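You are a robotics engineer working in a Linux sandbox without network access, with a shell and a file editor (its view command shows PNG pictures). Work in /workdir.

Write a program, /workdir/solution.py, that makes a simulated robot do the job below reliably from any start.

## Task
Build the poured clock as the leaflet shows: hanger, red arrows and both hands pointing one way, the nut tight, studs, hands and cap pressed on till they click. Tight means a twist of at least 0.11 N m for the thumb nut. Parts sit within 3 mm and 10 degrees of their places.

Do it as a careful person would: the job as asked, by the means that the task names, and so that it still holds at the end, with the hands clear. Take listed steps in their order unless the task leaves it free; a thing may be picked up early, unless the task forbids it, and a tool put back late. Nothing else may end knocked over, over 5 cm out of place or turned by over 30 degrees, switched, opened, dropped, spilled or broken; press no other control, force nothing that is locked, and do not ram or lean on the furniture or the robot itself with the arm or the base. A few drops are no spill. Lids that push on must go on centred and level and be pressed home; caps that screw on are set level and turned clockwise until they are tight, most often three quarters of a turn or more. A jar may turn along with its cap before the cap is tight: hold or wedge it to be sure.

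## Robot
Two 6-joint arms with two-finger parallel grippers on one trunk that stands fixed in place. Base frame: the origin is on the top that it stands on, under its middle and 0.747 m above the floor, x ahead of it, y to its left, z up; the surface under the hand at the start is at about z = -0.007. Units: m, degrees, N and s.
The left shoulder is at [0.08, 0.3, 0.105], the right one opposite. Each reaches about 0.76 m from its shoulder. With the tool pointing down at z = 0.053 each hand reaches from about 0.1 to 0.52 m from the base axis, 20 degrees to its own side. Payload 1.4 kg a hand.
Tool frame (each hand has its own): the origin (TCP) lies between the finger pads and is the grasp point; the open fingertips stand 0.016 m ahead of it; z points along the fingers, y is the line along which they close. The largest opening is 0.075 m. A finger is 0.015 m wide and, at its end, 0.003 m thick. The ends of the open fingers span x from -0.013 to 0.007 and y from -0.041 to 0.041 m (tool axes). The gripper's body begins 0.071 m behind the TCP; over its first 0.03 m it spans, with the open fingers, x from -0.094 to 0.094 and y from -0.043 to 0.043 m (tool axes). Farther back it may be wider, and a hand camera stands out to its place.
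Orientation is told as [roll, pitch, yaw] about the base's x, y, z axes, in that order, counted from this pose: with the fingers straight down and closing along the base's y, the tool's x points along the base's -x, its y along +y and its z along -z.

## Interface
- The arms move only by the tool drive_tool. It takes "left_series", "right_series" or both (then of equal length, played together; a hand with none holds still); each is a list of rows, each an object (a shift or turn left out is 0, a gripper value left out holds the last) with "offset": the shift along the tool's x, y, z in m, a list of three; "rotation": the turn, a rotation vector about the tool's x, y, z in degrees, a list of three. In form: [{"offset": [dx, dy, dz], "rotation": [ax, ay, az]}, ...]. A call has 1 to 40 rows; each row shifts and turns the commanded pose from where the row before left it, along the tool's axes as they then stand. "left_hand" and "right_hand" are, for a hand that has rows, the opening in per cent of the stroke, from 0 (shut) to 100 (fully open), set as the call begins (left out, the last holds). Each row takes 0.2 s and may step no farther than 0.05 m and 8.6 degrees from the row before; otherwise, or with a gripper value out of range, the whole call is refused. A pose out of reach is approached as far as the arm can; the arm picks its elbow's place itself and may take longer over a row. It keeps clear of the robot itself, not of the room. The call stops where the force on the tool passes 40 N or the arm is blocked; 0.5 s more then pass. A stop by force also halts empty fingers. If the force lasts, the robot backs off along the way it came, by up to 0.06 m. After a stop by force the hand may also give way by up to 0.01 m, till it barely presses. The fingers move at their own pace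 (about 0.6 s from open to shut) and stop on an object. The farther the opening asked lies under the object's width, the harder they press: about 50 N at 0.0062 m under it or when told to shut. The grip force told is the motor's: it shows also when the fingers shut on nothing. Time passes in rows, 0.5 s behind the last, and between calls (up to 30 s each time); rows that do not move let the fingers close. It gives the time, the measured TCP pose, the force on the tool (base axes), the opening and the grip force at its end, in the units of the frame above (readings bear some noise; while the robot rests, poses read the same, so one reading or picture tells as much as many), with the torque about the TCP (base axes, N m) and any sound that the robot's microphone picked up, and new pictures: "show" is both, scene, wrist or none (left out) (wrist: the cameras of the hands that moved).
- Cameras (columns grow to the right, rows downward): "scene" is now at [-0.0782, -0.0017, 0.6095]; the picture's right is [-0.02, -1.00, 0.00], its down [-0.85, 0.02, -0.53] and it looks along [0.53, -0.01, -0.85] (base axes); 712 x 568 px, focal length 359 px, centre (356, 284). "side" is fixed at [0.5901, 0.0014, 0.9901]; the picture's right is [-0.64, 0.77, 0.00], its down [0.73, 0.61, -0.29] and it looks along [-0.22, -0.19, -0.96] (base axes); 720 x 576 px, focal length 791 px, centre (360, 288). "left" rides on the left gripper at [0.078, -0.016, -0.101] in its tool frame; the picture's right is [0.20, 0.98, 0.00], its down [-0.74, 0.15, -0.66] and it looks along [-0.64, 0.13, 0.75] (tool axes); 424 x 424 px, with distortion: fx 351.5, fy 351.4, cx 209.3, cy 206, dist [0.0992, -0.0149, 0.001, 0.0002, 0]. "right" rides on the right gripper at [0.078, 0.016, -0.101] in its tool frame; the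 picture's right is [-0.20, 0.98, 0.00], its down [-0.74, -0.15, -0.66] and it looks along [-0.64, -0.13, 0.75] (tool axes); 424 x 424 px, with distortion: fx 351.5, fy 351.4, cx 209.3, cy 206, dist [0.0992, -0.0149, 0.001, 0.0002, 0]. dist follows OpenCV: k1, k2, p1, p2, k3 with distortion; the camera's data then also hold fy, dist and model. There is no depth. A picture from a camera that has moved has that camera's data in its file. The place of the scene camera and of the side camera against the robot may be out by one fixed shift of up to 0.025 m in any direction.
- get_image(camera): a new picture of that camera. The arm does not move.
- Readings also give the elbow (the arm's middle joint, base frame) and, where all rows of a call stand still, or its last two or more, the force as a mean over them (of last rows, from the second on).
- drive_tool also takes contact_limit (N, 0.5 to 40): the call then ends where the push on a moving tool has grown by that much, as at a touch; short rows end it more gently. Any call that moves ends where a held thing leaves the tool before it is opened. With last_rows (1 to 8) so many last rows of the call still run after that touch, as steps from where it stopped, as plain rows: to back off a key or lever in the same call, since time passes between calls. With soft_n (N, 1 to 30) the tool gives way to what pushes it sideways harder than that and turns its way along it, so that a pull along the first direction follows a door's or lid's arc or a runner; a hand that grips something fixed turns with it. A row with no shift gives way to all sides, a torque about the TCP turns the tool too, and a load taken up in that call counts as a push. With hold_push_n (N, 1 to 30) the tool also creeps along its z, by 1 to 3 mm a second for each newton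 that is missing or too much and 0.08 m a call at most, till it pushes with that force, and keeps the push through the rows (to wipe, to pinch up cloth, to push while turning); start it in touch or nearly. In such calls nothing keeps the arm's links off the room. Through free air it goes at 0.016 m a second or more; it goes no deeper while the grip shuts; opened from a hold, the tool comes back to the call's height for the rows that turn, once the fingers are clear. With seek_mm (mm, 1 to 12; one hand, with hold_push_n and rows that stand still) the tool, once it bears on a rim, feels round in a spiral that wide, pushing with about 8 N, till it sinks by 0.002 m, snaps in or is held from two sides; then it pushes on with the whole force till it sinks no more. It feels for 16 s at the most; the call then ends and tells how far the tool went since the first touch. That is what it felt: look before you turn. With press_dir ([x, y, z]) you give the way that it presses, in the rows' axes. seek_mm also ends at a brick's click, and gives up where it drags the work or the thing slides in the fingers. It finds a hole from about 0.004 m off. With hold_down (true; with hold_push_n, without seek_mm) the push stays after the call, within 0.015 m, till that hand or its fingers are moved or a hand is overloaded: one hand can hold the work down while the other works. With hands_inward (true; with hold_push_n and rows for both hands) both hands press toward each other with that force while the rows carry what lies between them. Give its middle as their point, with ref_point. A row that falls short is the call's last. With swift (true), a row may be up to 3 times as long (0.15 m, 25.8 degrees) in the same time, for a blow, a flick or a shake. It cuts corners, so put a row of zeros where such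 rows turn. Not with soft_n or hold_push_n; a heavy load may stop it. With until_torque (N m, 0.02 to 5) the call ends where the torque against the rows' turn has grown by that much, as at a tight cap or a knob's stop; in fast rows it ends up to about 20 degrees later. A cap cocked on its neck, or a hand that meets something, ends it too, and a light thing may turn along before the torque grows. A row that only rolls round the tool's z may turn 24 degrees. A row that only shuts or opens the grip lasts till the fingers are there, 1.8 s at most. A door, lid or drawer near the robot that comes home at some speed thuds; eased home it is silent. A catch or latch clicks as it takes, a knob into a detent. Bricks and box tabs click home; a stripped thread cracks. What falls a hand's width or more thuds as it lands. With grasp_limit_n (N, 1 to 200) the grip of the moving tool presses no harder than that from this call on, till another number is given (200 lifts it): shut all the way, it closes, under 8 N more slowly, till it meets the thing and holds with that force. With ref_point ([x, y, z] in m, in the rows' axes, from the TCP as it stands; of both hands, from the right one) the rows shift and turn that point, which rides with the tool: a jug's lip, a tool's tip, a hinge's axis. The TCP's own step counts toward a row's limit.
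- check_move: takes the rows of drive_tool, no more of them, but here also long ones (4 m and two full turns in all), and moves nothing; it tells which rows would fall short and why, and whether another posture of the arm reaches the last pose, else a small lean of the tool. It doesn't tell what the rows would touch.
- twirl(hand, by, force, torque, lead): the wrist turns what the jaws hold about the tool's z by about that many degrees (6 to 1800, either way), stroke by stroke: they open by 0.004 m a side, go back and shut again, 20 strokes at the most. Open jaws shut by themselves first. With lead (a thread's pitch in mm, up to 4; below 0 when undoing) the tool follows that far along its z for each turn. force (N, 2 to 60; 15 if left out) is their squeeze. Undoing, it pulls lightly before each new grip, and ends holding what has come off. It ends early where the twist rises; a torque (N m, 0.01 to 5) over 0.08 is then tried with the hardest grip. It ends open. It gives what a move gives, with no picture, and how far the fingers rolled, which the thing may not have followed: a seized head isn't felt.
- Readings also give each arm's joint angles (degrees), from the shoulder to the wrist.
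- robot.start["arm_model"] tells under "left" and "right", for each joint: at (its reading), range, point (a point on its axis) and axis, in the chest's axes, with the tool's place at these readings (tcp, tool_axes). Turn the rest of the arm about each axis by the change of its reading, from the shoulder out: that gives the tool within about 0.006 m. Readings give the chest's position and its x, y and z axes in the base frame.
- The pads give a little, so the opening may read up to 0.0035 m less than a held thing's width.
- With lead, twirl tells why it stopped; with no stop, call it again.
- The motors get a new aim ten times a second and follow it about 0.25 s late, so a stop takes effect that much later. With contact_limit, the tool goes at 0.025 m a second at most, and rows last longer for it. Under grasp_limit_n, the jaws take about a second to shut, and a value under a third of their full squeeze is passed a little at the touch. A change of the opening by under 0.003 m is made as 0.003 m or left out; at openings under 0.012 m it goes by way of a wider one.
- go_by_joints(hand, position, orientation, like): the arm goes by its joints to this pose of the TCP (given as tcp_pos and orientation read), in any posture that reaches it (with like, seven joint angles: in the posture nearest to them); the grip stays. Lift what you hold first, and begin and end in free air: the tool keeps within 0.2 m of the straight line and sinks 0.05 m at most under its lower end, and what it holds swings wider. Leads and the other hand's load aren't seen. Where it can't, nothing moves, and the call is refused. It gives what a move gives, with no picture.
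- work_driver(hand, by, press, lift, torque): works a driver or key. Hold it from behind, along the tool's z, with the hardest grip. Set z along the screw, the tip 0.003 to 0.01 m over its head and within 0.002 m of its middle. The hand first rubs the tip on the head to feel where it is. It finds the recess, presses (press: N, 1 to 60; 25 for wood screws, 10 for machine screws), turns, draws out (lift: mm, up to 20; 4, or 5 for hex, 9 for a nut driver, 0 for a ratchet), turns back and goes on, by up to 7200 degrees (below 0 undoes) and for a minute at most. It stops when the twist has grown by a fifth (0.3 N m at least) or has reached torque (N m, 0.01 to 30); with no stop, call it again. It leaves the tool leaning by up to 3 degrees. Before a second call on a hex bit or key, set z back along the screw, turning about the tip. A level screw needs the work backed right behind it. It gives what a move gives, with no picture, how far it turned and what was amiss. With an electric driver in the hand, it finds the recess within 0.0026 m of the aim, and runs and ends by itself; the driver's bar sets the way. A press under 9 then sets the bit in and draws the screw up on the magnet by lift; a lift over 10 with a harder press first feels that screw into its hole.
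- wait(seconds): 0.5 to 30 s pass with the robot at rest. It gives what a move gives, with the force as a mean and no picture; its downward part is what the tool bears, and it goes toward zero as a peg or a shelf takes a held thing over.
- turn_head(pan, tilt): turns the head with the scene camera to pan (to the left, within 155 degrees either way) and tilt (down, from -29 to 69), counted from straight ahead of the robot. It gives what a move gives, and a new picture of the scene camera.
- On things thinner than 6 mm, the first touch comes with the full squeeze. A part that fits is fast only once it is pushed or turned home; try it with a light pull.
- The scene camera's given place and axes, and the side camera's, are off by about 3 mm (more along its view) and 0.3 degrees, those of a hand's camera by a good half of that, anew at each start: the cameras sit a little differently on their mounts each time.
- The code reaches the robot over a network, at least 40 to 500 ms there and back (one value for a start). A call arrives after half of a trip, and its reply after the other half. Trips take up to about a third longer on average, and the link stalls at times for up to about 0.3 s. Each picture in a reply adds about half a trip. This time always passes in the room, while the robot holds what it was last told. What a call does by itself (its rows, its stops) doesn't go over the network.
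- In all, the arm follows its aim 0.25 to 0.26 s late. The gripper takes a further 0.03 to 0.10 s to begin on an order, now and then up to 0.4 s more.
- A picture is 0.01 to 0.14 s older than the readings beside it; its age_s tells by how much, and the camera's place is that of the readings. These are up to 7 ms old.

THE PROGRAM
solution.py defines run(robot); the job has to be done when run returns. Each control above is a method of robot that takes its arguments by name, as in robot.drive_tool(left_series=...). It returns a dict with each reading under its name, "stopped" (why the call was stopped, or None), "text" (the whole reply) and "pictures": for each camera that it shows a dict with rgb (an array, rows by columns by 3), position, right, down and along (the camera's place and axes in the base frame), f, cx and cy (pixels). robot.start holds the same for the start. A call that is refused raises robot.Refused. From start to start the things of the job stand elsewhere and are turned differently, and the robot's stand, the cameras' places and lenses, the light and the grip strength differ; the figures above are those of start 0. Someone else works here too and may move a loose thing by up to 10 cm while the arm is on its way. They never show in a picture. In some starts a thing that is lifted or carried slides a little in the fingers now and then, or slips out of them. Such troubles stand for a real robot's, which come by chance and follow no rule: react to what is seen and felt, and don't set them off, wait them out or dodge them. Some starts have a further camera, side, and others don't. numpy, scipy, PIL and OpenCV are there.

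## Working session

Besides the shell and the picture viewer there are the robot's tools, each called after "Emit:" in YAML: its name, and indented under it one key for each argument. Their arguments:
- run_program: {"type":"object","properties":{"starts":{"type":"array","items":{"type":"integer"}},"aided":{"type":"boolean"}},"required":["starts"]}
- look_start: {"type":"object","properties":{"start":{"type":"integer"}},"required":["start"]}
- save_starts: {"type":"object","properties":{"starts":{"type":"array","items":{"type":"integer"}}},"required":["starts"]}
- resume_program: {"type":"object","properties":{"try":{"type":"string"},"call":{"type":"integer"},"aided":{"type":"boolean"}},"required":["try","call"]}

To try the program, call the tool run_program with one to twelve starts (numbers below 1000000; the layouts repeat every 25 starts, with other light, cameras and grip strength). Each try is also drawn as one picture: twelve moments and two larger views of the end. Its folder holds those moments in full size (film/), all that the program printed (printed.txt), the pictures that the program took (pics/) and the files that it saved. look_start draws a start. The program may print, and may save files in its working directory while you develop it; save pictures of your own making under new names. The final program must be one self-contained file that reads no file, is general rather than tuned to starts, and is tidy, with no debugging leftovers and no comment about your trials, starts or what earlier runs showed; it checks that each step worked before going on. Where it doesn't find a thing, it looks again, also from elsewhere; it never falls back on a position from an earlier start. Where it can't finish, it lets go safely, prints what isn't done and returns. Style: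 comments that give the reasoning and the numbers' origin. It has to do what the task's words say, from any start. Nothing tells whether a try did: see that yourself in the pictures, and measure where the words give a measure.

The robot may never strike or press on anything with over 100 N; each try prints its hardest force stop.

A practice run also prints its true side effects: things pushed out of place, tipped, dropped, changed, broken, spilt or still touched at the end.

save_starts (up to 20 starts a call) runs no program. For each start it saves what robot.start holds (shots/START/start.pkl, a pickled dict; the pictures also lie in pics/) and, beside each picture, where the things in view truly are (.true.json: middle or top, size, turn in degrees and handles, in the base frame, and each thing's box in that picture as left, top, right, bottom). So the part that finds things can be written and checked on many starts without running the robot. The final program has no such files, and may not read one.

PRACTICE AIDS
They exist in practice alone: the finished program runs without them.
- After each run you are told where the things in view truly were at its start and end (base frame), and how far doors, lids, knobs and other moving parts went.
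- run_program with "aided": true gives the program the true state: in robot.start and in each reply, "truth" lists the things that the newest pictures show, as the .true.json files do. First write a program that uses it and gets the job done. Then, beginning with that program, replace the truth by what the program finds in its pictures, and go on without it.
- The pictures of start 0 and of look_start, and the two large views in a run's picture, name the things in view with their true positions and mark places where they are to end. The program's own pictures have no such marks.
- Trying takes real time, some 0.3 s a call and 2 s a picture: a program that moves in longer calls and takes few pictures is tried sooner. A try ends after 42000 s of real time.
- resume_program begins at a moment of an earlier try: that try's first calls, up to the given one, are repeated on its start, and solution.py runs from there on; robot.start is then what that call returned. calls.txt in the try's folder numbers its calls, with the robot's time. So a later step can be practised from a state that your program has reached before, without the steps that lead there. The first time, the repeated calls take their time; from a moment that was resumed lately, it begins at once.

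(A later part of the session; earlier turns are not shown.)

```bash
cd /workdir; cat src/i_planning.py
```

```text
# ------------------------------------------------------------------ choosing grips

# For each part: its width between the pads, and the height on it at which it is held.
HOLDS = {"movement": (56, 10.5), "hanger": (22, -1.2), "rubber washer": (24, -0.3),
         "dial": (5, 2.5), "steel washer": (20, -1), "thumb nut": (22.5, 3), "stud": (12, 11),
         "hour hand": (15, 4.8), "minute hand": (15, 4.8), "cap": (12, 6), "board": (24, 14.5)}
TURNS = turn(Z, np.arange(0, 360, 10) * DEG)
REGRASP = 4                             # the cost of setting a part down to take it anew
ASKEW = np.sin(11 * DEG)                # pads that slant more don't square a part up
FAR = 655                               # from an arm's axis, where the usual grips grow unsure
MOST_PULL = 42                          # the board may end 50 mm out of place
RIM_WAY = 38                            # the fingers come at the dial's rim from this far
RIM_DROP = 9.5                          # and this far over it, to keep the lower one off the table


def gap_for(name):
    """The opening with which the fingers go round a part."""
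    return HOLDS[name][0] + (27 if name == "dial" else 11)


def pinch(height, leans):
    """Tool poses that have a point of the z axis 3.5 mm inside the fingers' lowest corner."""
    point = np.zeros(np.shape(leans) + (6,))
    point[..., X], point[..., Z] = np.clip(1.5 + 3 * np.sin(2 * leans), -0.5, 4), FINGER[0, 0] - 3.5
    tools = leaning(0, leans) @ twist(-point)
    tools[..., Z, 3] += height + 2 * np.cos(leans)
    return tools


def off_flats(tools):
    """A clock hand's hub grips like an octagon with a corner toward the blade. Gives how far the
    pads are off its flats, which is about how far their squeeze may turn it."""
    return abs(np.arctan2(tools[..., X, Y], tools[..., Y, Y]) % (np.pi / 4) - np.pi / 8)


def grips(name):
    """Tool poses in a part's axes, and their costs when turned about its axis by TURNS."""
    if name == "dial":
        # It is wider than the stroke, so it is pinched at its rim with the hand on its side.
        # Skewed by over 20 degrees, it has its hole at the very edge of the camera's view.
        skews, sides = grid((-20, 0, 20, 30), (-1, 1)).T
        tools = (shift(-68, 0, 2.5) @ leaning(-skews * sides * DEG, np.pi / 2)
                 @ turn(Z, sides * np.pi / 2))
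        return tools, np.outer(((skews - 4) / 25) ** 2 + 7 * (skews > 20), np.ones(len(TURNS)))
    tools = pinch(HOLDS[name][1], np.r_[-40:40:4, 40:66:2] * DEG)
    ways = np.zeros(len(TURNS))
    if name in KNOBS:
        # One that has fallen over is taken and set down with the hand leaning opposite ways.
        # The fingertips' corners then have to stay within both its side and its end.
        leans = np.outer([-1, 1], np.r_[42:66:3, 70:125:10, 129:151:3, 165]).ravel() * DEG
        over = leaning(0, leans)
        corners = apply(over, np.array([[-4, 0, 16.5], [7, 0, 16.5]]))
        over[:, X, 3] = np.sign(leans) * (5.2 - abs(corners[..., X]).max(1))
        over[:, Z, 3] = np.where(abs(leans) < 95 * DEG,
                                 HOLDS[name][1] - 4.5 - corners[..., Z].min(1),
                                 SHAPES[name].corners[:, Z].max() - 1 - corners[..., Z].max(1))
        return np.r_[tools, over], np.repeat([0, 2], [len(tools), len(over)])[:, None] + ways
    if name == "movement":
        ways[np.arange(len(TURNS)) % 9 > 0] = np.inf
    elif name == "hanger":              # by its edges, beside the hole or clear of the movement
        ways[1:] = np.inf
        places = [shift(y=y) @ TURNS[way] for y in (4, 43) for way in (9, 27)]
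        return (np.concatenate([place @ tools for place in places]),
                np.repeat([0, 0, 1.5, 1.5], len(tools))[:, None] + ways)
    elif name.endswith("hand"):         # on its flats, and with no finger over the blade
        ways = 1.5 * (off_flats(TURNS) > 5 * DEG) + 1.2 * (abs(TURNS[:, X, X]) > 0.6)
    return tools, np.tile(ways, (len(tools), 1))


def rim_tip(angle):
    return shift(-75) @ turn(Y, angle) @ shift(75, 0, RIM_DROP)


def attitudes(name, taking):
    """How a grip may be tipped against a part that lies free, with the costs."""
    if name == "dial":                  # so steep that the gripper's body clears the table
        return [(rim_tip(angle), (2 * angle) ** 4) for angle in DEG * np.arange(13, 36, 3)]
    options, middle = [(np.eye(4), 0)], HOLDS[name][1]
    if taking and middle < 3.5:         # off its pedestal, the fingers can't reach below it
        options.append((shift(z=3.5 - middle), 14 if middle < -0.5 else 6))
    if taking and name in PRESSED + ("thumb nut",):
        # Rolled, the hand reaches farther, but may have to take the part anew.
        options += [(shift(z=middle + (angle / 32) ** 2) @ turn(X, angle * DEG) @ shift(z=-middle),
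                     3 + (angle / 12) ** 2 + REGRASP * (abs(angle) > 8))
                    for angle in ((-8, 8) if name in KNOBS else np.r_[-44:-7:6, 8:45:6])]
    return options


def on_blade(part, tools):
    """Whether an open finger would stand on the blade of a clock hand."""
    if not part.name.endswith("hand"):
        return False
    x, y, z = np.moveaxis(apply(tools, finger_points(gap_for(part.name))[:24]), -1, 0)
    return ((abs(x) < 8) & (y > 6) & (z < 1.8)).any(-1)


def topples(lying):
    """A knob that is to lie on its side may be let go of on its edge; it settles by itself."""
    return [(inv(lying) @ shift(z=6 + abs(angle) / 10) @ turn(Y, angle * DEG) @ shift(z=-6) @ lying,
             abs(angle) / 12) for angle in range(-24, 25, 12)]


class Station:
    """A place where a part is taken up or set down, turned by any of TURNS. The part has to
    go straight up or down below the height top, and is let go of under the height end;
    the hand makes for the height aim."""

    def __init__(self, parent, local, tips, top=0.0, end=1.2, aim=-2.0, lying=np.eye(4)):
        self.parent, self.local, self.lying = parent, local, lying
        self.top, self.end, self.aim = top, end, aim
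        self.tips, self.tip_costs = (np.array(each) for each in zip(*tips))
        self.poses = local @ TURNS @ lying
        # The hand's heading for [way of the grip, turn of the part].
        steps = np.arange(len(TURNS))
        self.heading = (steps[:, None] * (lying[Z, Z] > 0.5) + steps) % len(TURNS)
        self.barred = np.zeros(len(TURNS))          # the cost of letting the part lie so
        self.onward = np.zeros(len(TURNS))          # the cost of the rest of its way
        self.is_seat = False


class Planner(Finder):
    def awkwardness(self, arm, relief, tools, gap, lift, spare=3 * DEG):
        """Cost of working at these tool poses and up to lift over them; inf if impossible."""
        flat = tools.reshape(-1, 4, 4)
        cost = np.full(len(flat), np.inf)
        # Where the camera or the gripper's back would be under the table, nothing else counts.
        backs = apply(flat, np.array([[100, 0, -90], [-93, 0, -71]]))[..., Z].min(1)
        some = np.flatnonzero(backs > self.table.pose[Z, 3])
        joints = arm.joints_at(np.array([flat[some], raised(flat[some], lift)]))
        room = np.minimum(joint_room(joints), np.nan_to_num(joints[..., 2]) - STRAIGHT).min(0)
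        fine = room > spare
        if fine.any():
            flat, joints, room = flat[some[fine]], joints[0, fine], room[fine]
            crowding = relief.crowding(arm, flat, gap)
            cost[some[fine]] = (np.where(crowding >= BLOCKED, np.inf, 0.7 * crowding)
                                + 4 * np.exp((STRAIGHT - joints[:, 2]) / (16 * DEG))
                                + 2 * np.exp(-room / (5 * DEG)) + 0.1 * (joints[:, 4:] ** 2).sum(1)
                                + 2 * (1 + flat[:, Z, Z]))
        return cost.reshape(tools.shape[:-2])

    def station_costs(self, arm, relief, part, station, tools, spare=3 * DEG):
        """Costs of the grips at a station as [grip, heading, tip]."""
        low = (station.end if station.top else 0) + 2.5 * (part is arm.held)
        tools = raised(station.parent.pose @ station.poses[:, None] @ station.tips
                       @ tools[:, None, None], low)
        gap = gap_for(part.name)
        cost = self.awkwardness(arm, relief, tools, gap, station.top + 10 - low, spare)
        if part.name == "dial":
            cost = np.maximum(cost, self.awkwardness(arm, relief, tools @ shift(z=-RIM_WAY),
                                                     gap, 20, spare))
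        if station.is_seat and part.name in PRESSED:
            camera = (tools @ arm.camera.local)[..., :3, 3]
            # To press, the soft wrist is aimed far inward, where the camera would meet the foot.
            cost += np.interp(norm(camera[..., :2] - arm.axis, axis=-1), (120, 190), (4, 0))
            # From low down it sees neither the dial's holes nor which way a blade points.
            height = camera[..., Z] - (station.parent.pose @ station.local)[Z, 3] - low
            if part.name == "stud":
                cost += np.interp(height, (0, 35), (3, 0))
            elif part.name.endswith("hand"):
                cost += np.interp(height, (36, 41, 60), (10, 1, 0))
        return cost + station.tip_costs

    def station_of(self, part):
        """Where the part is now."""
        top = 50 if part.name == "dial" else 0 if part.root is part else 7
        on_movement = part.within(self.kit["movement"])[:3, 3]
        if part.name != "movement" and norm(on_movement[:2]) < 6:
            top = SHAFT[-1][1] - on_movement[Z]
        return Station(part, np.eye(4), attitudes(part.name, True), top, 0)

    def free_spots(self, part):
        """Clear places on the table: between the arms, and in easy reach of each."""
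        relief, floor = self.relief(self.arms[0], [part]), self.table.pose[Z, 3]
        room = Relief.CELL * cv2.distanceTransform(np.uint8(relief.heights[0] < floor + 1),
                                                   cv2.DIST_L2, 5)[::5, ::5]
        points = Relief.ORIGIN + 5 * Relief.CELL * np.argwhere(room >= 0)
        room = room.ravel() - norm(part.shape.corners[:, :2], axis=1).max()
        merit, spots = np.where(room > 15, np.minimum(room, 80), -np.inf), []
        for wish in [(280, 0)] * 2 + [(330, 330), (330, -330)] * 2:
            best = np.argmax(merit - 0.25 * norm(points - wish, axis=1))
            spots.append(points[best])
            merit[norm(points - points[best], axis=1) < 110] = -np.inf
        return spots

    def rests(self, part, seat):
        """Where the part can be set down on its way, to be taken with another grip or hand."""
        tips = attitudes(part.name, False)
        if part.name == "dial":
            on_puck = raised(self.kit["puck"].within(self.table), 35)
            return [Station(self.table, on_puck, tips, 0, 3)]
        if part.name == "hanger":       # it can't be taken off the table, and won't lie on a post
            rest = Station(seat.parent, seat.local, tips, seat.top, seat.end, seat.aim)
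            # Unless its tail sticks out squarely, a finger lands on the movement's corner.
            skew = np.arccos(abs(TURNS[:, X, :2]).max(1)) / DEG
            rest.barred = np.interp(skew, (0, 10, 21), (0, 0.5, 4), right=np.inf)
            return [rest]
        if part.name.endswith("washer"):
            return [Station(self.kit["board"], shift(*ON_BOARD[part.name][:2], 18), tips, 7, 3, 0)]
        stands = tilt_of(part.pose) < 0.7 and part.root.parent is self.table
        ways = resting_poses(part)[:1 if stands else 2]
        ways = [(ways[0], tips)] + [(lying, topples(lying)) for way in ways[1:]
                                    for lying in (way, way @ turn(Z, np.pi))]
        return [Station(self.table, shift(*spot), tips, lying=lying)
                for spot in self.free_spots(part) for lying, tips in ways]

    def plan(self, part, seats, detour=False):
        """The stations on the part's way with their onward costs, by value iteration, and
        the best first grip as its cost, its arm and its pose in the part's axes."""
        tools, own = grips(part.name)
        reliefs = [self.relief(arm, [part]) for arm in self.arms]

        def costs(station):             # [arm, grip, heading, tip]
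            return np.array([self.station_costs(arm, relief, part, station, tools)
                             for arm, relief in zip(self.arms, reliefs)])

        def carried():                  # [arm, grip, way]
            return own + np.min([(table + station.onward).min(-1)
                                 for station, table in tables.items()], 0)

        here = self.station_of(part)
        poses = TURNS[:, None] @ here.tips @ tools[:, None, None]
        first = costs(here) + np.where(on_blade(part, poses), np.inf, 0)
        tables = {seat: costs(seat).min(-1)[..., seat.heading] for seat in seats}
        if detour or (first + carried()[..., None]).min() > first.min() + REGRASP + 4:
            rests = self.rests(part, seats[0])
            for rest in rests:
                rest.onward[:] = np.inf
                tables[rest] = costs(rest).min(-1)[..., rest.heading]
            for _ in range(3):
                onward = REGRASP + carried()[..., None]
                for rest in rests:
                    rest.onward = rest.barred + (tables[rest] + onward).min((0, 1, 2))
        total = first + carried()[..., None]

        def likeness(pose):
            return np.exp(-(norm(poses[..., :3, :3] - pose[:3, :3], axis=(3, 4)) / 0.4) ** 2)

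        for arm, tool in self.failed:
            total[self.arms.index(arm)] += 3 * likeness(inv(part.pose) @ tool)
        for tries in range(200):        # near the robot, its own check has the last word
            side, grip, way, tip = np.unravel_index(total.argmin(), total.shape)
            arm, tool = self.arms[side], part.pose @ poses[grip, way, tip]
            if total.min() == np.inf or isinstance(part.parent, Arm):
                break
            self.make_way_for(arm)
            steps = circle(12 if tries < 20 else 4, corners=4)
            around = [shift(*step) for step in steps] + [shift(z=11)]
            before = shift(z=-RIM_WAY * (part.name == "dial"))
            if arm.allows(arm.joints_at(np.r_[[tool @ before], around @ tool])):
                break
            if arm.opening > gap_for(part.name) + 4:    # the check goes by the present opening
                arm.set_opening(gap_for(part.name))
                continue
            total[side] += likeness(poses[grip, way, tip])
            total[side, grip, way, tip] = np.inf
        if total.min() == np.inf and len(tables) == len(seats):
            return self.plan(part, seats, detour=True)
        log("plan", part.name, self.arms[side].name, "lean", round(tilt_of(tools[grip] @ DOWN) / DEG), "way", way, "tip", tip, "cost", total.min().round(1), "pick", first.min().round(1), len(tables), "stations")  #dev
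        return list(tables), total.min(), arm, inv(part.pose) @ tool

    def plan_scoop(self, knob):
        """Far out, the camera looks so flatly that it tells a knob's distance poorly, and the
        hand may have to roll to reach it. So the knob is taken like a ball, however it lies, with
        the lower finger down at its foot. Gives the arm and the grip, if there is one."""
        rolls, leans = grid(np.arange(-45, 46, 3), np.arange(-42, 58, 3)).T * DEG
        middle = apply(knob.pose, np.array([[0, 0, 9 if knob.name == "stud" else 5]]))[0]
        tools = shift(*middle) @ turn(Z, np.c_[0:360:6] * DEG) @ turn(X, rolls) @ pinch(0, leans)
        gap, foot = gap_for(knob.name), apply(knob.pose, knob.shape.corners)[:, Z].min()
        rise = foot + 1.3 - apply(tools, finger_points(gap)[:12])[..., Z].min(-1)
        tools[..., Z, 3] += rise
        # The pads widen backward, so too far is better than too short.
        tools[..., :2, 3] += tools[..., :2, Z] * np.clip(1 - rise / 2, 1, 3)[..., None]
        own = (rolls / (12 * DEG)) ** 2 + rise + 3 * abs(tools[..., :3, Y] @ knob.pose[:3, Z])
        costs = np.array([own + self.awkwardness(arm, self.relief(arm, [knob]), tools, gap, 10)
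                          for arm in self.arms])
        side, way, tip = np.unravel_index(costs.argmin(), costs.shape)
        log("plan scoop", rolls[tip] / DEG, leans[tip] / DEG, rise[way, tip].round(1), costs.min().round(1))  #dev
        return costs.min() < np.inf and (self.arms[side], inv(knob.pose) @ tools[way, tip])

    def plan_pull(self, part):
        """The arm, its grip on the board's middle bar, and the clear way along the table that
        brings a part on the board nearest to it."""
        board = self.kit["board"]
        arm = min(self.arms, key=lambda arm: norm(part.pose[:2, 3] - arm.axis))
        inward = arm.axis - part.pose[:2, 3]
        others = self.relief(arm, [thing for thing in self.things if thing.root is board])
        top = apply(board.pose, at_height(grid(range(-90, 91, 10), range(-110, 111, 10)), 6))
        lengths, angles = grid(np.linspace(0, MOST_PULL, 6), np.arange(-60, 61, 15) * DEG).T
        ways = lengths[:, None] * turn(Z, angles + np.arctan2(inward[Y], inward[X]))[:, :3, X]
        touching = top[:, Z] < others.height(top + ways[:, None], 1)
        gains = lengths * np.cos(angles) * (touching <= touching[0]).all(1)
        way = ways[gains.argmax()]
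        grips = np.concatenate([shift(x, -30) @ TURNS[side] @ pinch(14.5, np.r_[-40:60:4] * DEG)
                                for x in (-60, -20, 20, 60) for side in (0, 18)])
        tools, gap = board.pose @ grips, gap_for(board.name)
        cost = (self.awkwardness(arm, self.relief(arm), tools, gap, 15)
                + self.awkwardness(arm, others, shift(*way) @ tools, gap, 15))
        log("plan pull", way, gains.max(), cost.min())  #dev
        return gains.max() > 10 and cost.min() < np.inf and (arm, grips[cost.argmin()], way)

    def choose_place(self, arm, stations):
        """The best station for the held part as it truly sits in the fingers, and the pose
        in the axes of the station's parent to which it is brought."""
        part = arm.held
        grip, relief = inv(part.within(arm)), self.relief(arm)
        ahead = -grip[:2, 3] if part.name == "dial" else [grip[Y, Y], -grip[X, Y]]
        way = round(np.arctan2(ahead[Y], ahead[X]) / (10 * DEG)) % len(TURNS)
        askew = part.name != "dial" and abs(grip[Z, Y]) > ASKEW
        best = np.inf, None, None
        for station in stations:
            if askew and station.is_seat:
                continue
            heading = station.heading[way]
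            cost = station.onward[:, None] + self.station_costs(
                arm, relief, part, station, (TURNS[-way] @ grip)[None], 0.3 * DEG)[0, heading]
            step, tip = np.unravel_index(cost.argmin(), cost.shape)
            if cost.min() < best[0]:
                best = (cost.min(), station,
                        station.poses[heading[step]] @ station.tips[tip] @ TURNS[-way])
        return best[1:]

    def seats(self, part):
        """Where the part belongs; a stud may go into any free hole."""
        z, *heights = SEATS[part.name]
        level = [(turn(Y, 10 * DEG * (part.name == "dial")), 0)]    # as tipped as its hole allows
        if part.name == "movement":
            seats = [Station(self.kit["holder"], shift(z=z), level, 6.2, *heights)]
        elif part.name == "stud":
            taken = [stud.local[:2, 3] for stud in self.studs if stud in self.done]
            seats = [Station(self.kit["dial"], hole, level, 4.6, *heights)
                     for hole in raised(HOLES, z)
                     if all(norm(hole[:2, 3] - other) > 10 for other in taken)]
        else:
            # Screwing the nut down drags these two clockwise by a few degrees.
            local = shift(z=z) @ turn(Z, {"hanger": 4, "dial": 3}.get(part.name, 0) * DEG)
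            seats = [Station(self.kit["movement"], local, level, SHAFT[-1][1] - z, *heights)]
        for seat in seats:
            seat.is_seat = True
            seat.onward[1:] = 0 if part.name in ROUND else np.inf
        return seats
```

```bash
cd /workdir; cat src/e_arm.py; cat src/k_job.py
```

```text
# ------------------------------------------------------------------ one arm

# Rough mass (kg) and centre of links 2 to 6, for the torque of their weight.
MASSES = [(1.4, (0, 0, 132)), (1.0, (-30, 0, 122)), (0.45, (-40, 0, 37)), (0.4, (0, 0, 0)),
          (0.7, (5, 0, 75))]
# Under that torque a joint droops by its backlash, which a small torque (N m) takes up, and by
# some give per N m. These were fitted to the hand cameras' pictures of things that stand still.
BACKLASH, TAKE_UP = 0.2 * DEG, np.repeat([0.5, 0.15], 3)
GIVE = DEG * np.repeat([0.045, 0.2], 3)
# How far else a joint may be from its reading: a fixed offset, a share of its droop, two terms
# that vary with its angle, and play, which is new after each move.
JOINT_DOUBT = np.array([DEG * np.repeat([0.8, 2.7], 3), [0.25] * 6, *[[0.2 * DEG] * 6] * 2])
PLAY = DEG * np.array([0.16, 0.08, 0.1, 0.16, 0.15, 0.15])
FOOT_TILT = twist(DEG * np.array([0, 0, 0, 0.12, -0.95, 0]))    # from the same fit, for both arms
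# Friction leaves each joint this far short of its command, so commands lead by as much. The
# lead builds up over the joint's first travel. Both were measured with small steps.
FRICTION = DEG * np.array([0.18, 0.28, 0.27, 0.20, 0.15, 0.20])
FRICTION_TRAVEL = DEG * np.array([0.17, 0.05, 0.05, 0.07, 0.05, 0.07])
STIFFNESS = 1000 * np.array([80, 80, 80, 10, 10, 10])   # N mm a radian, from pressing on a top
DIAL_WEIGHT = 0.8                       # N, from the arm's sag; the other parts hardly count
ROW_GRAIN = doubt(0.1, 0.1, 0.01, 0.01)     # finer parts of a row get lost on the way
MOST_TRIM = doubt(7, 7, 2, 2)           # more than friction explains; it would press with 4 N
PARKED = DEG * np.array([0, -26, 72, 78, 0, 0])     # high over its own foot, out of the head's view
# Sections of a finger: z, far x, inner and outer y from its pad. The near x is always 7.
FINGER = np.array([[14.5, -4, 0, 3], [-13, -28, 0.8, 7.5], [-45, -58, 3, 21], [-72, -84, 8, 27]])


def finger_hulls(opening, margin=0):
    return np.array([[(x, side * (opening / 2 + y), z) for z, far, inner, outer in FINGER
                      for x in (far - margin, 7 + margin) for y in (inner - margin, outer + margin)]
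                     for side in (-1, 1)])


def finger_points(opening):
    points = []
    for z in (14.5, 10, 5, -1, -8, -16, -25, -35, -45):
        far, inner, outer = (np.interp(-z, -FINGER[:, 0], FINGER[:, k]) for k in (1, 2, 3))
        ys = np.outer([-1, 1], opening / 2 + np.array([inner, outer])).ravel()
        points.append(at_height(grid(np.linspace(far, 7, 3 if z > 0 else 5), ys), z))
    return np.concatenate(points)


def body_points(side, opening):
    """The gripper behind its fingers: racks that slide out with them, motor and camera."""
    rack, half = opening / 2 + 25, max(43, opening / 2 + 28)
    motor = np.concatenate([at_height(circle(62, -44, 0, 8), z) for z in (-115, -142, -169, -195)])
    return np.r_[at_height(grid(np.linspace(-72, 7, 5), (-rack, rack)), -60),
                 at_height(grid(np.linspace(-93, 6, 6), np.linspace(-half, half, 5)), -71),
                 at_height(grid([-94], np.linspace(-half, half, 5)), -50),
                 at_height(grid((-93, -44, 6), (-half, half)), -88),
                 motor,
                 np.concatenate([at_height(circle(width, 80, -16 * side, 10), z)
                                 for width, z in ((28, -88), (38, -100), (34, -122))]),
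                 at_height(grid((10, 30, 50), (-10, 10)), -95)]


def arm_points(side, joints):
    """Points round the wrist's motors, the forearm and the elbow, in base axes."""
    links = link_poses(side, joints)
    wrist = np.array([*itertools.product((-105, -35), (-40, 40), (-35, 40, 105)),
                      *itertools.product([40], (-39, -13, 13, 39), range(-35, 106, 28))])
    forearm = np.array([*itertools.product((-85, -30), (-30, 30), (-10, 70, 150, 220)),
                        *itertools.product((-30, 30), (-36, 36), (-30, 30))])
    return np.concatenate([apply(links[3], wrist), apply(links[2], forearm)], -2)


class Arm:
    """Drives one arm by true poses, and is the frame of its tool."""

    def __init__(self, robot, belief, name):
        self.robot, self.belief, self.name = robot, belief, name
        self.side = side = 1 if name == "left" else -1
        self.axis = np.array([LINKS[0][0][X], side * ARM_Y])
        self.terms = belief.add(JOINT_DOUBT.ravel()).reshape(JOINT_DOUBT.shape)
        belief.mean[self.terms[1]] = 1
        self.play = belief.add(PLAY)
        self.foot = Frame(belief, None, shift(*self.axis) @ FOOT_TILT, doubt(3, 2, 0.18))
        mount = shift(78, -16 * side, -101)
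        mount[:3, :3] = Rotation.from_matrix(np.transpose([
            [0.203 * side, 0.979, 0], [-0.739, 0.153 * side, -0.656],
            [-0.6426, 0.133 * side, 0.7545]])).as_matrix()
        self.camera = Frame(belief, self, mount @ shift(z=-1.1), doubt(1, 2.1, 0.16, 0.16))
        self.held, self.clicked = None, False
        self.joints = np.zeros(6)
        self.read(robot.start)
        self.restart()

    def restart(self):
        """After a stop, or a call that steers itself, the robot's command is where the arm is."""
        self.command, self.aim = self.reading, self.joints
        self.slack = self.trim = np.zeros(6)

    def resync(self):
        """In free air the arm is within a few millimetres of the robot's command, which the
        one kept here is eased toward. After a stop under load it may be far out."""
        error = untwist(inv(link_poses(self.side, self.aim)[6]) @ self.reading)
        self.command = self.command @ twist(error * (0.2 if (abs(error) < MOST_TRIM).all() else 1))

    def read(self, reply):
        self.reading = shift(*np.multiply(reply[self.name + "_tcp_pos"], 1000))
        self.reading[:3, :3] = Rotation.from_euler(
            "xyz", reply[self.name + "_orientation"], degrees=True).as_matrix() @ DOWN[:3, :3]
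        self.opening = 1000 * reply[self.name + "_opening"]
        self.clicked |= any(word in str(reply.get("heard")) for word in ("snap", "click"))
        self.leant = any(self.name in key and "leant" in key for key in reply)
        joints = joints_for(self.side, self.reading)
        kept = np.exp(-abs(joints - self.joints) / (0.6 * DEG) - 0.05)
        stretched = np.interp(joints[2] / DEG, (22, 32), (3, 1))    # the model is poorer there
        self.belief.fade(self.play, kept, stretched * PLAY * np.sqrt(1 - kept ** 2))
        self.joints, self.pattern, self.known = joints, self.patterns(joints), {}

    def patterns(self, joints):
        """What the terms of JOINT_DOUBT are multiplied by in a posture."""
        links = link_poses(self.side, joints)
        torque, mass, moment = np.zeros(joints.shape), 0, 0
        for k in range(5, 0, -1):
            mass += MASSES[k - 1][0]
            moment = moment + MASSES[k - 1][0] * (links[k] @ [*MASSES[k - 1][1], 1])[..., :3]
            lever = (moment - mass * links[k][..., :3, 3]) / 1000
            axis = links[k][..., :3, LINKS[k][1]]
            torque[..., k] = (np.cross(lever, [0, 0, -9.81]) * axis).sum(-1)
        swing = joints - DEG * np.array([0, 20, 90, 60, 0, 0])      # from a usual posture
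        droop = BACKLASH * np.tanh(torque / TAKE_UP) + GIVE * torque
        return np.stack([np.ones(joints.shape), droop, np.sin(swing), 1 - np.cos(swing)], -2)

    @property
    def true_joints(self):
        mean = self.belief.mean
        return self.joints + (self.pattern * mean[self.terms]).sum(0) + mean[self.play]

    @property
    def base(self):
        """Carries the model of the arm to where its foot truly stands."""
        return self.foot.pose @ shift(*-self.axis)

    def state(self):
        mean, joints = self.belief.mean, self.true_joints
        key = len(mean), *joints, *mean[self.foot.index]
            links = self.base @ link_poses(self.side, joints)
            axes = np.array([link[:3, axis] for link, (_, axis) in zip(links, LINKS)])
            screws = np.c_[np.cross(links[:6, :3, 3], axes), axes].T
            slopes = self.foot.state()[1]
            slopes[:, self.terms] = screws[:, None] * self.pattern
            slopes[:, self.play] = screws
            self.known = {key: (links[6], slopes)}
        return tuple(part.copy() for part in self.known[key])

    @property
    def pose(self):
        return self.state()[0]

    @property
    def shape(self):
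        left, right = finger_hulls(self.opening, 0.4)
        return Shape(99).solid(left).solid(right)

    @property
    def load(self):
        """The corners of the held part in tool axes."""
        return apply(self.held.within(self), self.held.shape.corners) if self.held else None

    def joints_at(self, tool):
        """The joint readings at which the tool truly has this pose."""
        true = joints = joints_for(self.side, inv(self.base) @ tool)
        for _ in range(2):
            joints = true - (self.patterns(joints) * self.belief.mean[self.terms]).sum(-2)
        return joints

    def within_reach(self, tools):
        """Poses that lie just beyond the stretched arm are leant about the fingertips, by
        2.5 degrees at most, so that the wrist comes nearer to the shoulder."""
        for _ in range(5):
            beyond = np.isnan(self.joints_at(tools)).any(1, keepdims=True)
            axes = np.cross(-TCP, (inv(tools) @ [*self.axis, LINKS[0][0][Z], 1])[:, :3])
            axes /= norm(axes, axis=1, keepdims=True)
            leans = np.pad(0.5 * DEG * beyond * axes, [(0, 0), (3, 0)])
            tools = tools @ shift(z=12) @ twist(leans) @ shift(z=-12)
        return tools

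    def tool_at(self, joints):
        joints = joints + (self.patterns(joints) * self.belief.mean[self.terms]).sum(-2)
        return self.base @ link_poses(self.side, joints)[6]

    def lead(self, postures, points, forces):
        """The joints are springs: their aims lead by this much to put out forces (base axes)
        at points of the tool."""
        links = self.base @ link_poses(self.side, postures)
        points = (links[6] @ points[..., None])[:, :3, 0]
        return np.transpose([(np.cross(points - link[:, :3, 3], forces) * link[:, :3, axis]).sum(1)
                             for link, (_, axis) in zip(links, LINKS)]) / STIFFNESS

    def series(self, steps):
        return {self.name + "_series": [{"offset": (step[:3] / 1000).tolist(),
                                         "rotation": (step[3:] / DEG).tolist()} for step in steps]}

    def allows(self, postures):
        """Whether the robot, which keeps clear of itself, lets the arm take these postures."""
        postures = postures[np.isfinite(postures).all(1)]
        tools = link_poses(self.side, postures)[6]
        if (apply(tools, np.array([[0, 0, 0], -TCP]))[..., X] > 260).all():
            return True
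        lead = np.linspace([self.aim, PARKED], [PARKED, postures[0]], 3, False, axis=1)
        tools = [self.command, *link_poses(self.side, lead.reshape(6, 6))[6], *tools]
        steps = [untwist(inv(a) @ b) for a, b in zip(tools, tools[1:])]
        try:
            text = self.robot.check_move(**self.series(steps))["text"]
        except self.robot.Refused:
            return False
        short = re.search(r"short: rows? [\d, to]*?(\d+) \(", text)
        log("   check", text[:90]) if "every" not in text else 0  #dev
        return not short or int(short[1]) <= 6

    def drive(self, postures, opening=None, skips=2, **options):
        """Moves through the joint readings, one to a row. The robot's command carries over
        from call to call, so it is kept here too."""
        if not np.isfinite(postures).all():
            raise Trouble(f"a pose is out of the {self.name} arm's reach")
        if opening is not None:
            options[self.name + "_hand"] = float(np.clip(100 * opening / STROKE, 0, 100))
        tools = link_poses(self.side, np.array([self.aim, *postures]))[6]
        postures = np.concatenate([
            np.linspace(start, end, 1 + len(between(*ends, 42, 7.8 * DEG)))[1:]
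            for start, end, *ends in zip([self.aim, *postures], postures, tools, tools[1:])])
        aims, commands, steps = [self.aim, *np.clip(postures[:40], *RANGES)], [self.command], []
        weight = DIAL_WEIGHT if self.held and self.held.name == "dial" else 0
        leads = self.lead(postures[:40], np.array([0, 0, 68, 1]), [0, 0, weight])
        for last, aim, lead in zip(aims, aims[1:], leads):
            self.slack = np.clip(self.slack + (aim - last) / FRICTION_TRAVEL, -1, 1)
            command = link_poses(self.side, np.clip(aim + lead + FRICTION * self.slack, *RANGES))[6]
            step = untwist(inv(commands[-1]) @ command)
            # A row that would be too long is cut; the next one catches up.
            step /= max(1, norm(step[:3]) / 49, norm(step[3:]) / (8.5 * DEG))
            steps.append(ROW_GRAIN * np.round(step / ROW_GRAIN))
            commands.append(commands[-1] @ twist(steps[-1]))
        try:
            reply = self.robot.drive_tool(**self.series(steps), **options)
        except self.robot.Refused as refusal:
            raise Trouble(f"the robot refused a move: {refusal}") from refusal
        self.aim, self.command, count = aims[-1], commands[-1], len(steps)
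        self.read(reply)
        log_move(self, count, options, reply)  #dev
        reach = " ".join(str(reply[key]) for key in reply if "out of reach" in key)
        short = re.search(r"row (\d+): ([^;]*); short by ([\d.]+) m and ([\d.]+) deg", reach)
        if reply["stopped"] or reach and not short:
            self.restart()
            raise Stopped(f"the {self.name} arm stopped: {reply['stopped'] or reach}")
        if short:
            # The call ended part way through that row. A degree counts like 4 mm.
            count, step = int(short[1]), steps[int(short[1]) - 1]
            missing = min(1, (1000 * float(short[3]) + 4 * float(short[4]))
                          / (norm(step[:3]) + 4 * norm(step[3:]) / DEG + 1e-9))
            self.aim = aims[count] + missing * (aims[count - 1] - aims[count])
            self.command = commands[count - 1] @ twist((1 - missing) * step)
            if abs(self.aim - postures[-1]).max() < 2.5 * DEG:
                return
            if not skips or count == len(postures):
                raise Stopped(f"the {self.name} arm fell short: {short[2]}")
        if count < len(postures):
            self.drive(postures[count:], None, skips - bool(short), **options)

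    def follow(self, poses, free=True, **options):
        """Moves through true poses. If the tool is free, what it is off its aim is partly sag
        and partly chance, and most of it is trimmed away; else it is a push, and is not."""
        if free:
            error = untwist(inv(self.pose) @ self.tool_at(self.aim))
            self.trim = np.clip(0.7 * self.trim + 0.3 * error, -MOST_TRIM, MOST_TRIM)
        tools = self.within_reach(np.array([*poses, poses[-1]]) @ twist(self.trim))
        self.drive(self.joints_at(tools), **options)

    def push(self, point, forces, turns=(0, 0, 0), start=None):
        """Pushes with these forces, one to a row, at a point that touches something, while the
        tool turns about it by these rotation vectors (all in base axes)."""
        turns = twist(np.pad(np.broadcast_to(turns, np.shape(forces)), [(0, 0), (3, 0)]))
        tool = self.tool_at(self.joints if start is None else start)
        tools = self.within_reach(shift(*point) @ turns @ shift(*-point) @ tool)
        postures = joints_for(self.side, inv(self.base) @ tools)
        self.drive(self.joints_at(tools) + self.lead(postures, inv(tools) @ [*point, 1], forces))

    def move(self, goal, step=12.0, **options):
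        self.follow(between(self.pose, goal, step), **options)

    def set_opening(self, opening, **options):
        self.slack = np.zeros(6)        # else the hand would creep on meanwhile
        self.drive([self.aim] * 3, opening, **options)


def between(start, end, step=20.0, turn_step=7 * DEG):
    """Poses along the straight way from one pose to another, without the first."""
    way = end[:3, 3] - start[:3, 3]
    swing = untwist(inv(start) @ end) * [0, 0, 0, 1, 1, 1]
    count = int(np.ceil(max(norm(way) / step, norm(swing) / turn_step, 1e-9)))
    return np.array([shift(*way * k / count) @ start @ twist(swing * k / count)
                     for k in range(1, count + 1)])
# ------------------------------------------------------------------ the job

class Job(Handler):
    def is_home(self, part):
        """Whether the part is down in its seat, which centres it, and is turned right within
        about half of what the task allows."""
        seat = self.seats(part)[0]
        error = inv(seat.local) @ part.within(seat.parent)
        if part.parent is not seat.parent or norm(error[:2, 3]) > 4:
            return False
        if part.name == "thumb nut":    # if its thread has caught, the clock would rise with it
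            return True
        return (abs(error[Z, 3]) < 2 and tilt_of(error) < 6 * DEG
                and (part.name in ROUND + ("dial",) or abs(yaw_of(error)) < 4 * DEG))

    def points_wrong(self, part):
        return part.name not in ROUND and abs(yaw_of(part.within(self.kit["holder"]))) > 10 * DEG

    def pick_up(self, part, seats):
        """Takes the part. Gives the stations of its way, or None if it has to be taken anew."""
        if abs(part.pose[Z, Z]) < 0.5:
            self.tell_ends(part)
        stations, cost, arm, grip = self.plan(part, seats)
        awkward = cost == np.inf or part.name != "dial" and abs(grip[Z, Y]) > ASKEW
        may_pull = part.parent is self.kit["board"] and not self.pulled
        if awkward and may_pull and (pull := self.plan_pull(part)):
            self.pull_board(*pull)
            return self.pick_up(part, seats)
        far = all(norm(part.middle[:2] - each.axis) > FAR - 100 * awkward for each in self.arms)
        if part.name in KNOBS and (far or cost == np.inf) and (scoop := self.plan_scoop(part)):
            (arm, grip), awkward = scoop, True
        elif cost == np.inf:
            raise Trouble(f"no hand can take the {part.name}")
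        self.failed.append((arm, part.pose @ grip))
        (self.take_dial if part.name == "dial" else self.take)(part, arm, grip)
        self.failed.clear()
        log_truth(part), checkpoint(self, "held " + part.name)  #dev
        return None if awkward else stations

    def carry(self, part, regrasp):
        """Brings the part to its seat, or one station nearer to it. With regrasp, a part that
        is in a hand already is set down first."""
        seats = self.seats(part)
        if isinstance(part.parent, Arm):
            stations = None if regrasp else seats
        else:
            stations = self.pick_up(part, seats)
        arm = part.parent
        station, local = self.choose_place(
            arm, stations or self.plan(part, seats, detour=True)[0][len(seats):])
        if not station:
            station, local = self.choose_place(arm, self.plan(part, seats, detour=True)[0])
        self.put(arm, station, local)
        if station.is_seat and part.name in PRESSED and part not in self.done:
            self.press_again(part, station)
        log_truth(part), checkpoint(self, "put " + part.name)  #dev

    def press_again(self, part, seat):
        """The grip in which the part came was too slanted or too deep to press it home."""
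        _, cost, arm, grip = self.plan(part, [seat])
        if cost < np.inf:
            self.grasp(part, arm, raised(grip, 0.7))
            arm.clicked = False
            self.press(arm)
        if part not in self.done:
            raise Trouble(f"the {part.name} did not click")
        self.let_go(arm, seat)

    def note_fall(self, arm):
        """A part that has left the fingers is first looked for right below them."""
        part, arm.held, movement = arm.held, None, self.kit["movement"]
        print(f"the {part.name} has left the fingers")
        pose, (parent, z) = upright(part.pose), self.support(part.pose[:3, 3], part)
        if part.name not in ("movement", "stud") and norm((pose - movement.pose)[:2, 3]) < 4:
            parent, z = movement, movement.pose[Z, 3] + SEATS[part.name][0] + 2.5   # on the shaft
        pose[Z, 3] = z
        part.put(parent, inv(parent.pose) @ pose, doubt(6, 0.3 + 2 * (parent is movement), 0.5, 10))

    def withdraw(self):
        """Gets the hands out of whatever they were doing."""
        for arm in self.arms:
            if arm.held and not self.holds(arm, arm.held):
                self.note_fall(arm)
            if not self.is_parked(arm):
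                with contextlib.suppress(Stopped):
                    if not arm.held:
                        arm.set_opening(arm.opening + 12)
                        at_dial = norm(self.kit["dial"].middle - arm.pose[:3, 3]) < 100
                        if at_dial and abs(arm.pose[Z, Y]) > 0.7:
                            self.back_out(arm)
                    self.rise(arm, 35)
                    arm.resync()
                if joint_room(arm.aim) < 6 * DEG:       # near its end a joint can hold the arm fast
                    arm.drive([np.clip(arm.aim, RANGES[0] + 10 * DEG, RANGES[1] - 10 * DEG)] * 3)
                    arm.resync()

    def mount(self, part):
        troubles = 0
        for _ in range(14):
            try:
                if self.unsure:
                    self.withdraw()
                    self.locate(self.kit["holder"])
                    if not isinstance(part.parent, Arm) and part not in self.done:
                        self.locate(part)
                    self.unsure = False
                if part in self.done:
                    return
                if part.name in PRESSED or not self.is_home(part):
                    self.carry(part, regrasp=troubles % 3 == 2)
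                    continue
                if part.name == "dial":
                    self.align_dial(-2 * DEG)
                elif part.name == "thumb nut":
                    self.tighten()
                self.done.append(part)
            except FAULTS as trouble:
                print(trouble)
                if not isinstance(trouble, Trouble): log(traceback.format_exc())  #dev
                log("TROUBLE", trouble)  #dev
                self.unsure, troubles = True, troubles + 1
                checkpoint(self, "trouble")  #dev
                if troubles > 6:
                    break
                if troubles > DEV.patience: break  #dev
        raise Trouble(f"the {part.name} could not be put in its place")

    def clear_hands(self):
        """Sets down what a hand still holds, and takes both hands out of the way."""
        for arm in self.arms:
            with contextlib.suppress(*FAULTS):
                self.withdraw()
                if part := arm.held:
                    self.put(arm, *self.choose_place(arm, self.rests(part, self.seats(part)[0])))
            with contextlib.suppress(*FAULTS):
                if arm.held:
                    self.withdraw()
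                    self.lay_aside(arm)
            with contextlib.suppress(*FAULTS):
                self.park(arm)

    def build(self):
        parts = [thing for name in SEATS for thing in self.things if thing.name == name]
        try:
            if self.kit["holder"].parent: self.survey = int  #dev
            for _ in range(3):
                try:
                    self.survey()
                    break
                except FAULTS as trouble:
                    print(trouble)
                    log("TROUBLE", traceback.format_exc())  #dev
                    self.withdraw()
            else:
                raise Trouble("the kit was not found")
            checkpoint(self, "surveyed")  #dev
            for part in parts:
                if part.name == DEV.until: break  #dev
                self.unsure |= not part.parent
                self.mount(part)
        except FAULTS as trouble:
            if not isinstance(trouble, Trouble): log(traceback.format_exc())  #dev
            print(f"Stopping: {trouble}.")
        self.clear_hands()
        left = [part.name for part in parts if part not in self.done or self.points_wrong(part)]
        print("Not done: " + ", ".join(left) if left else "The clock is built.")


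def run(robot):
    Job(robot).build()
```

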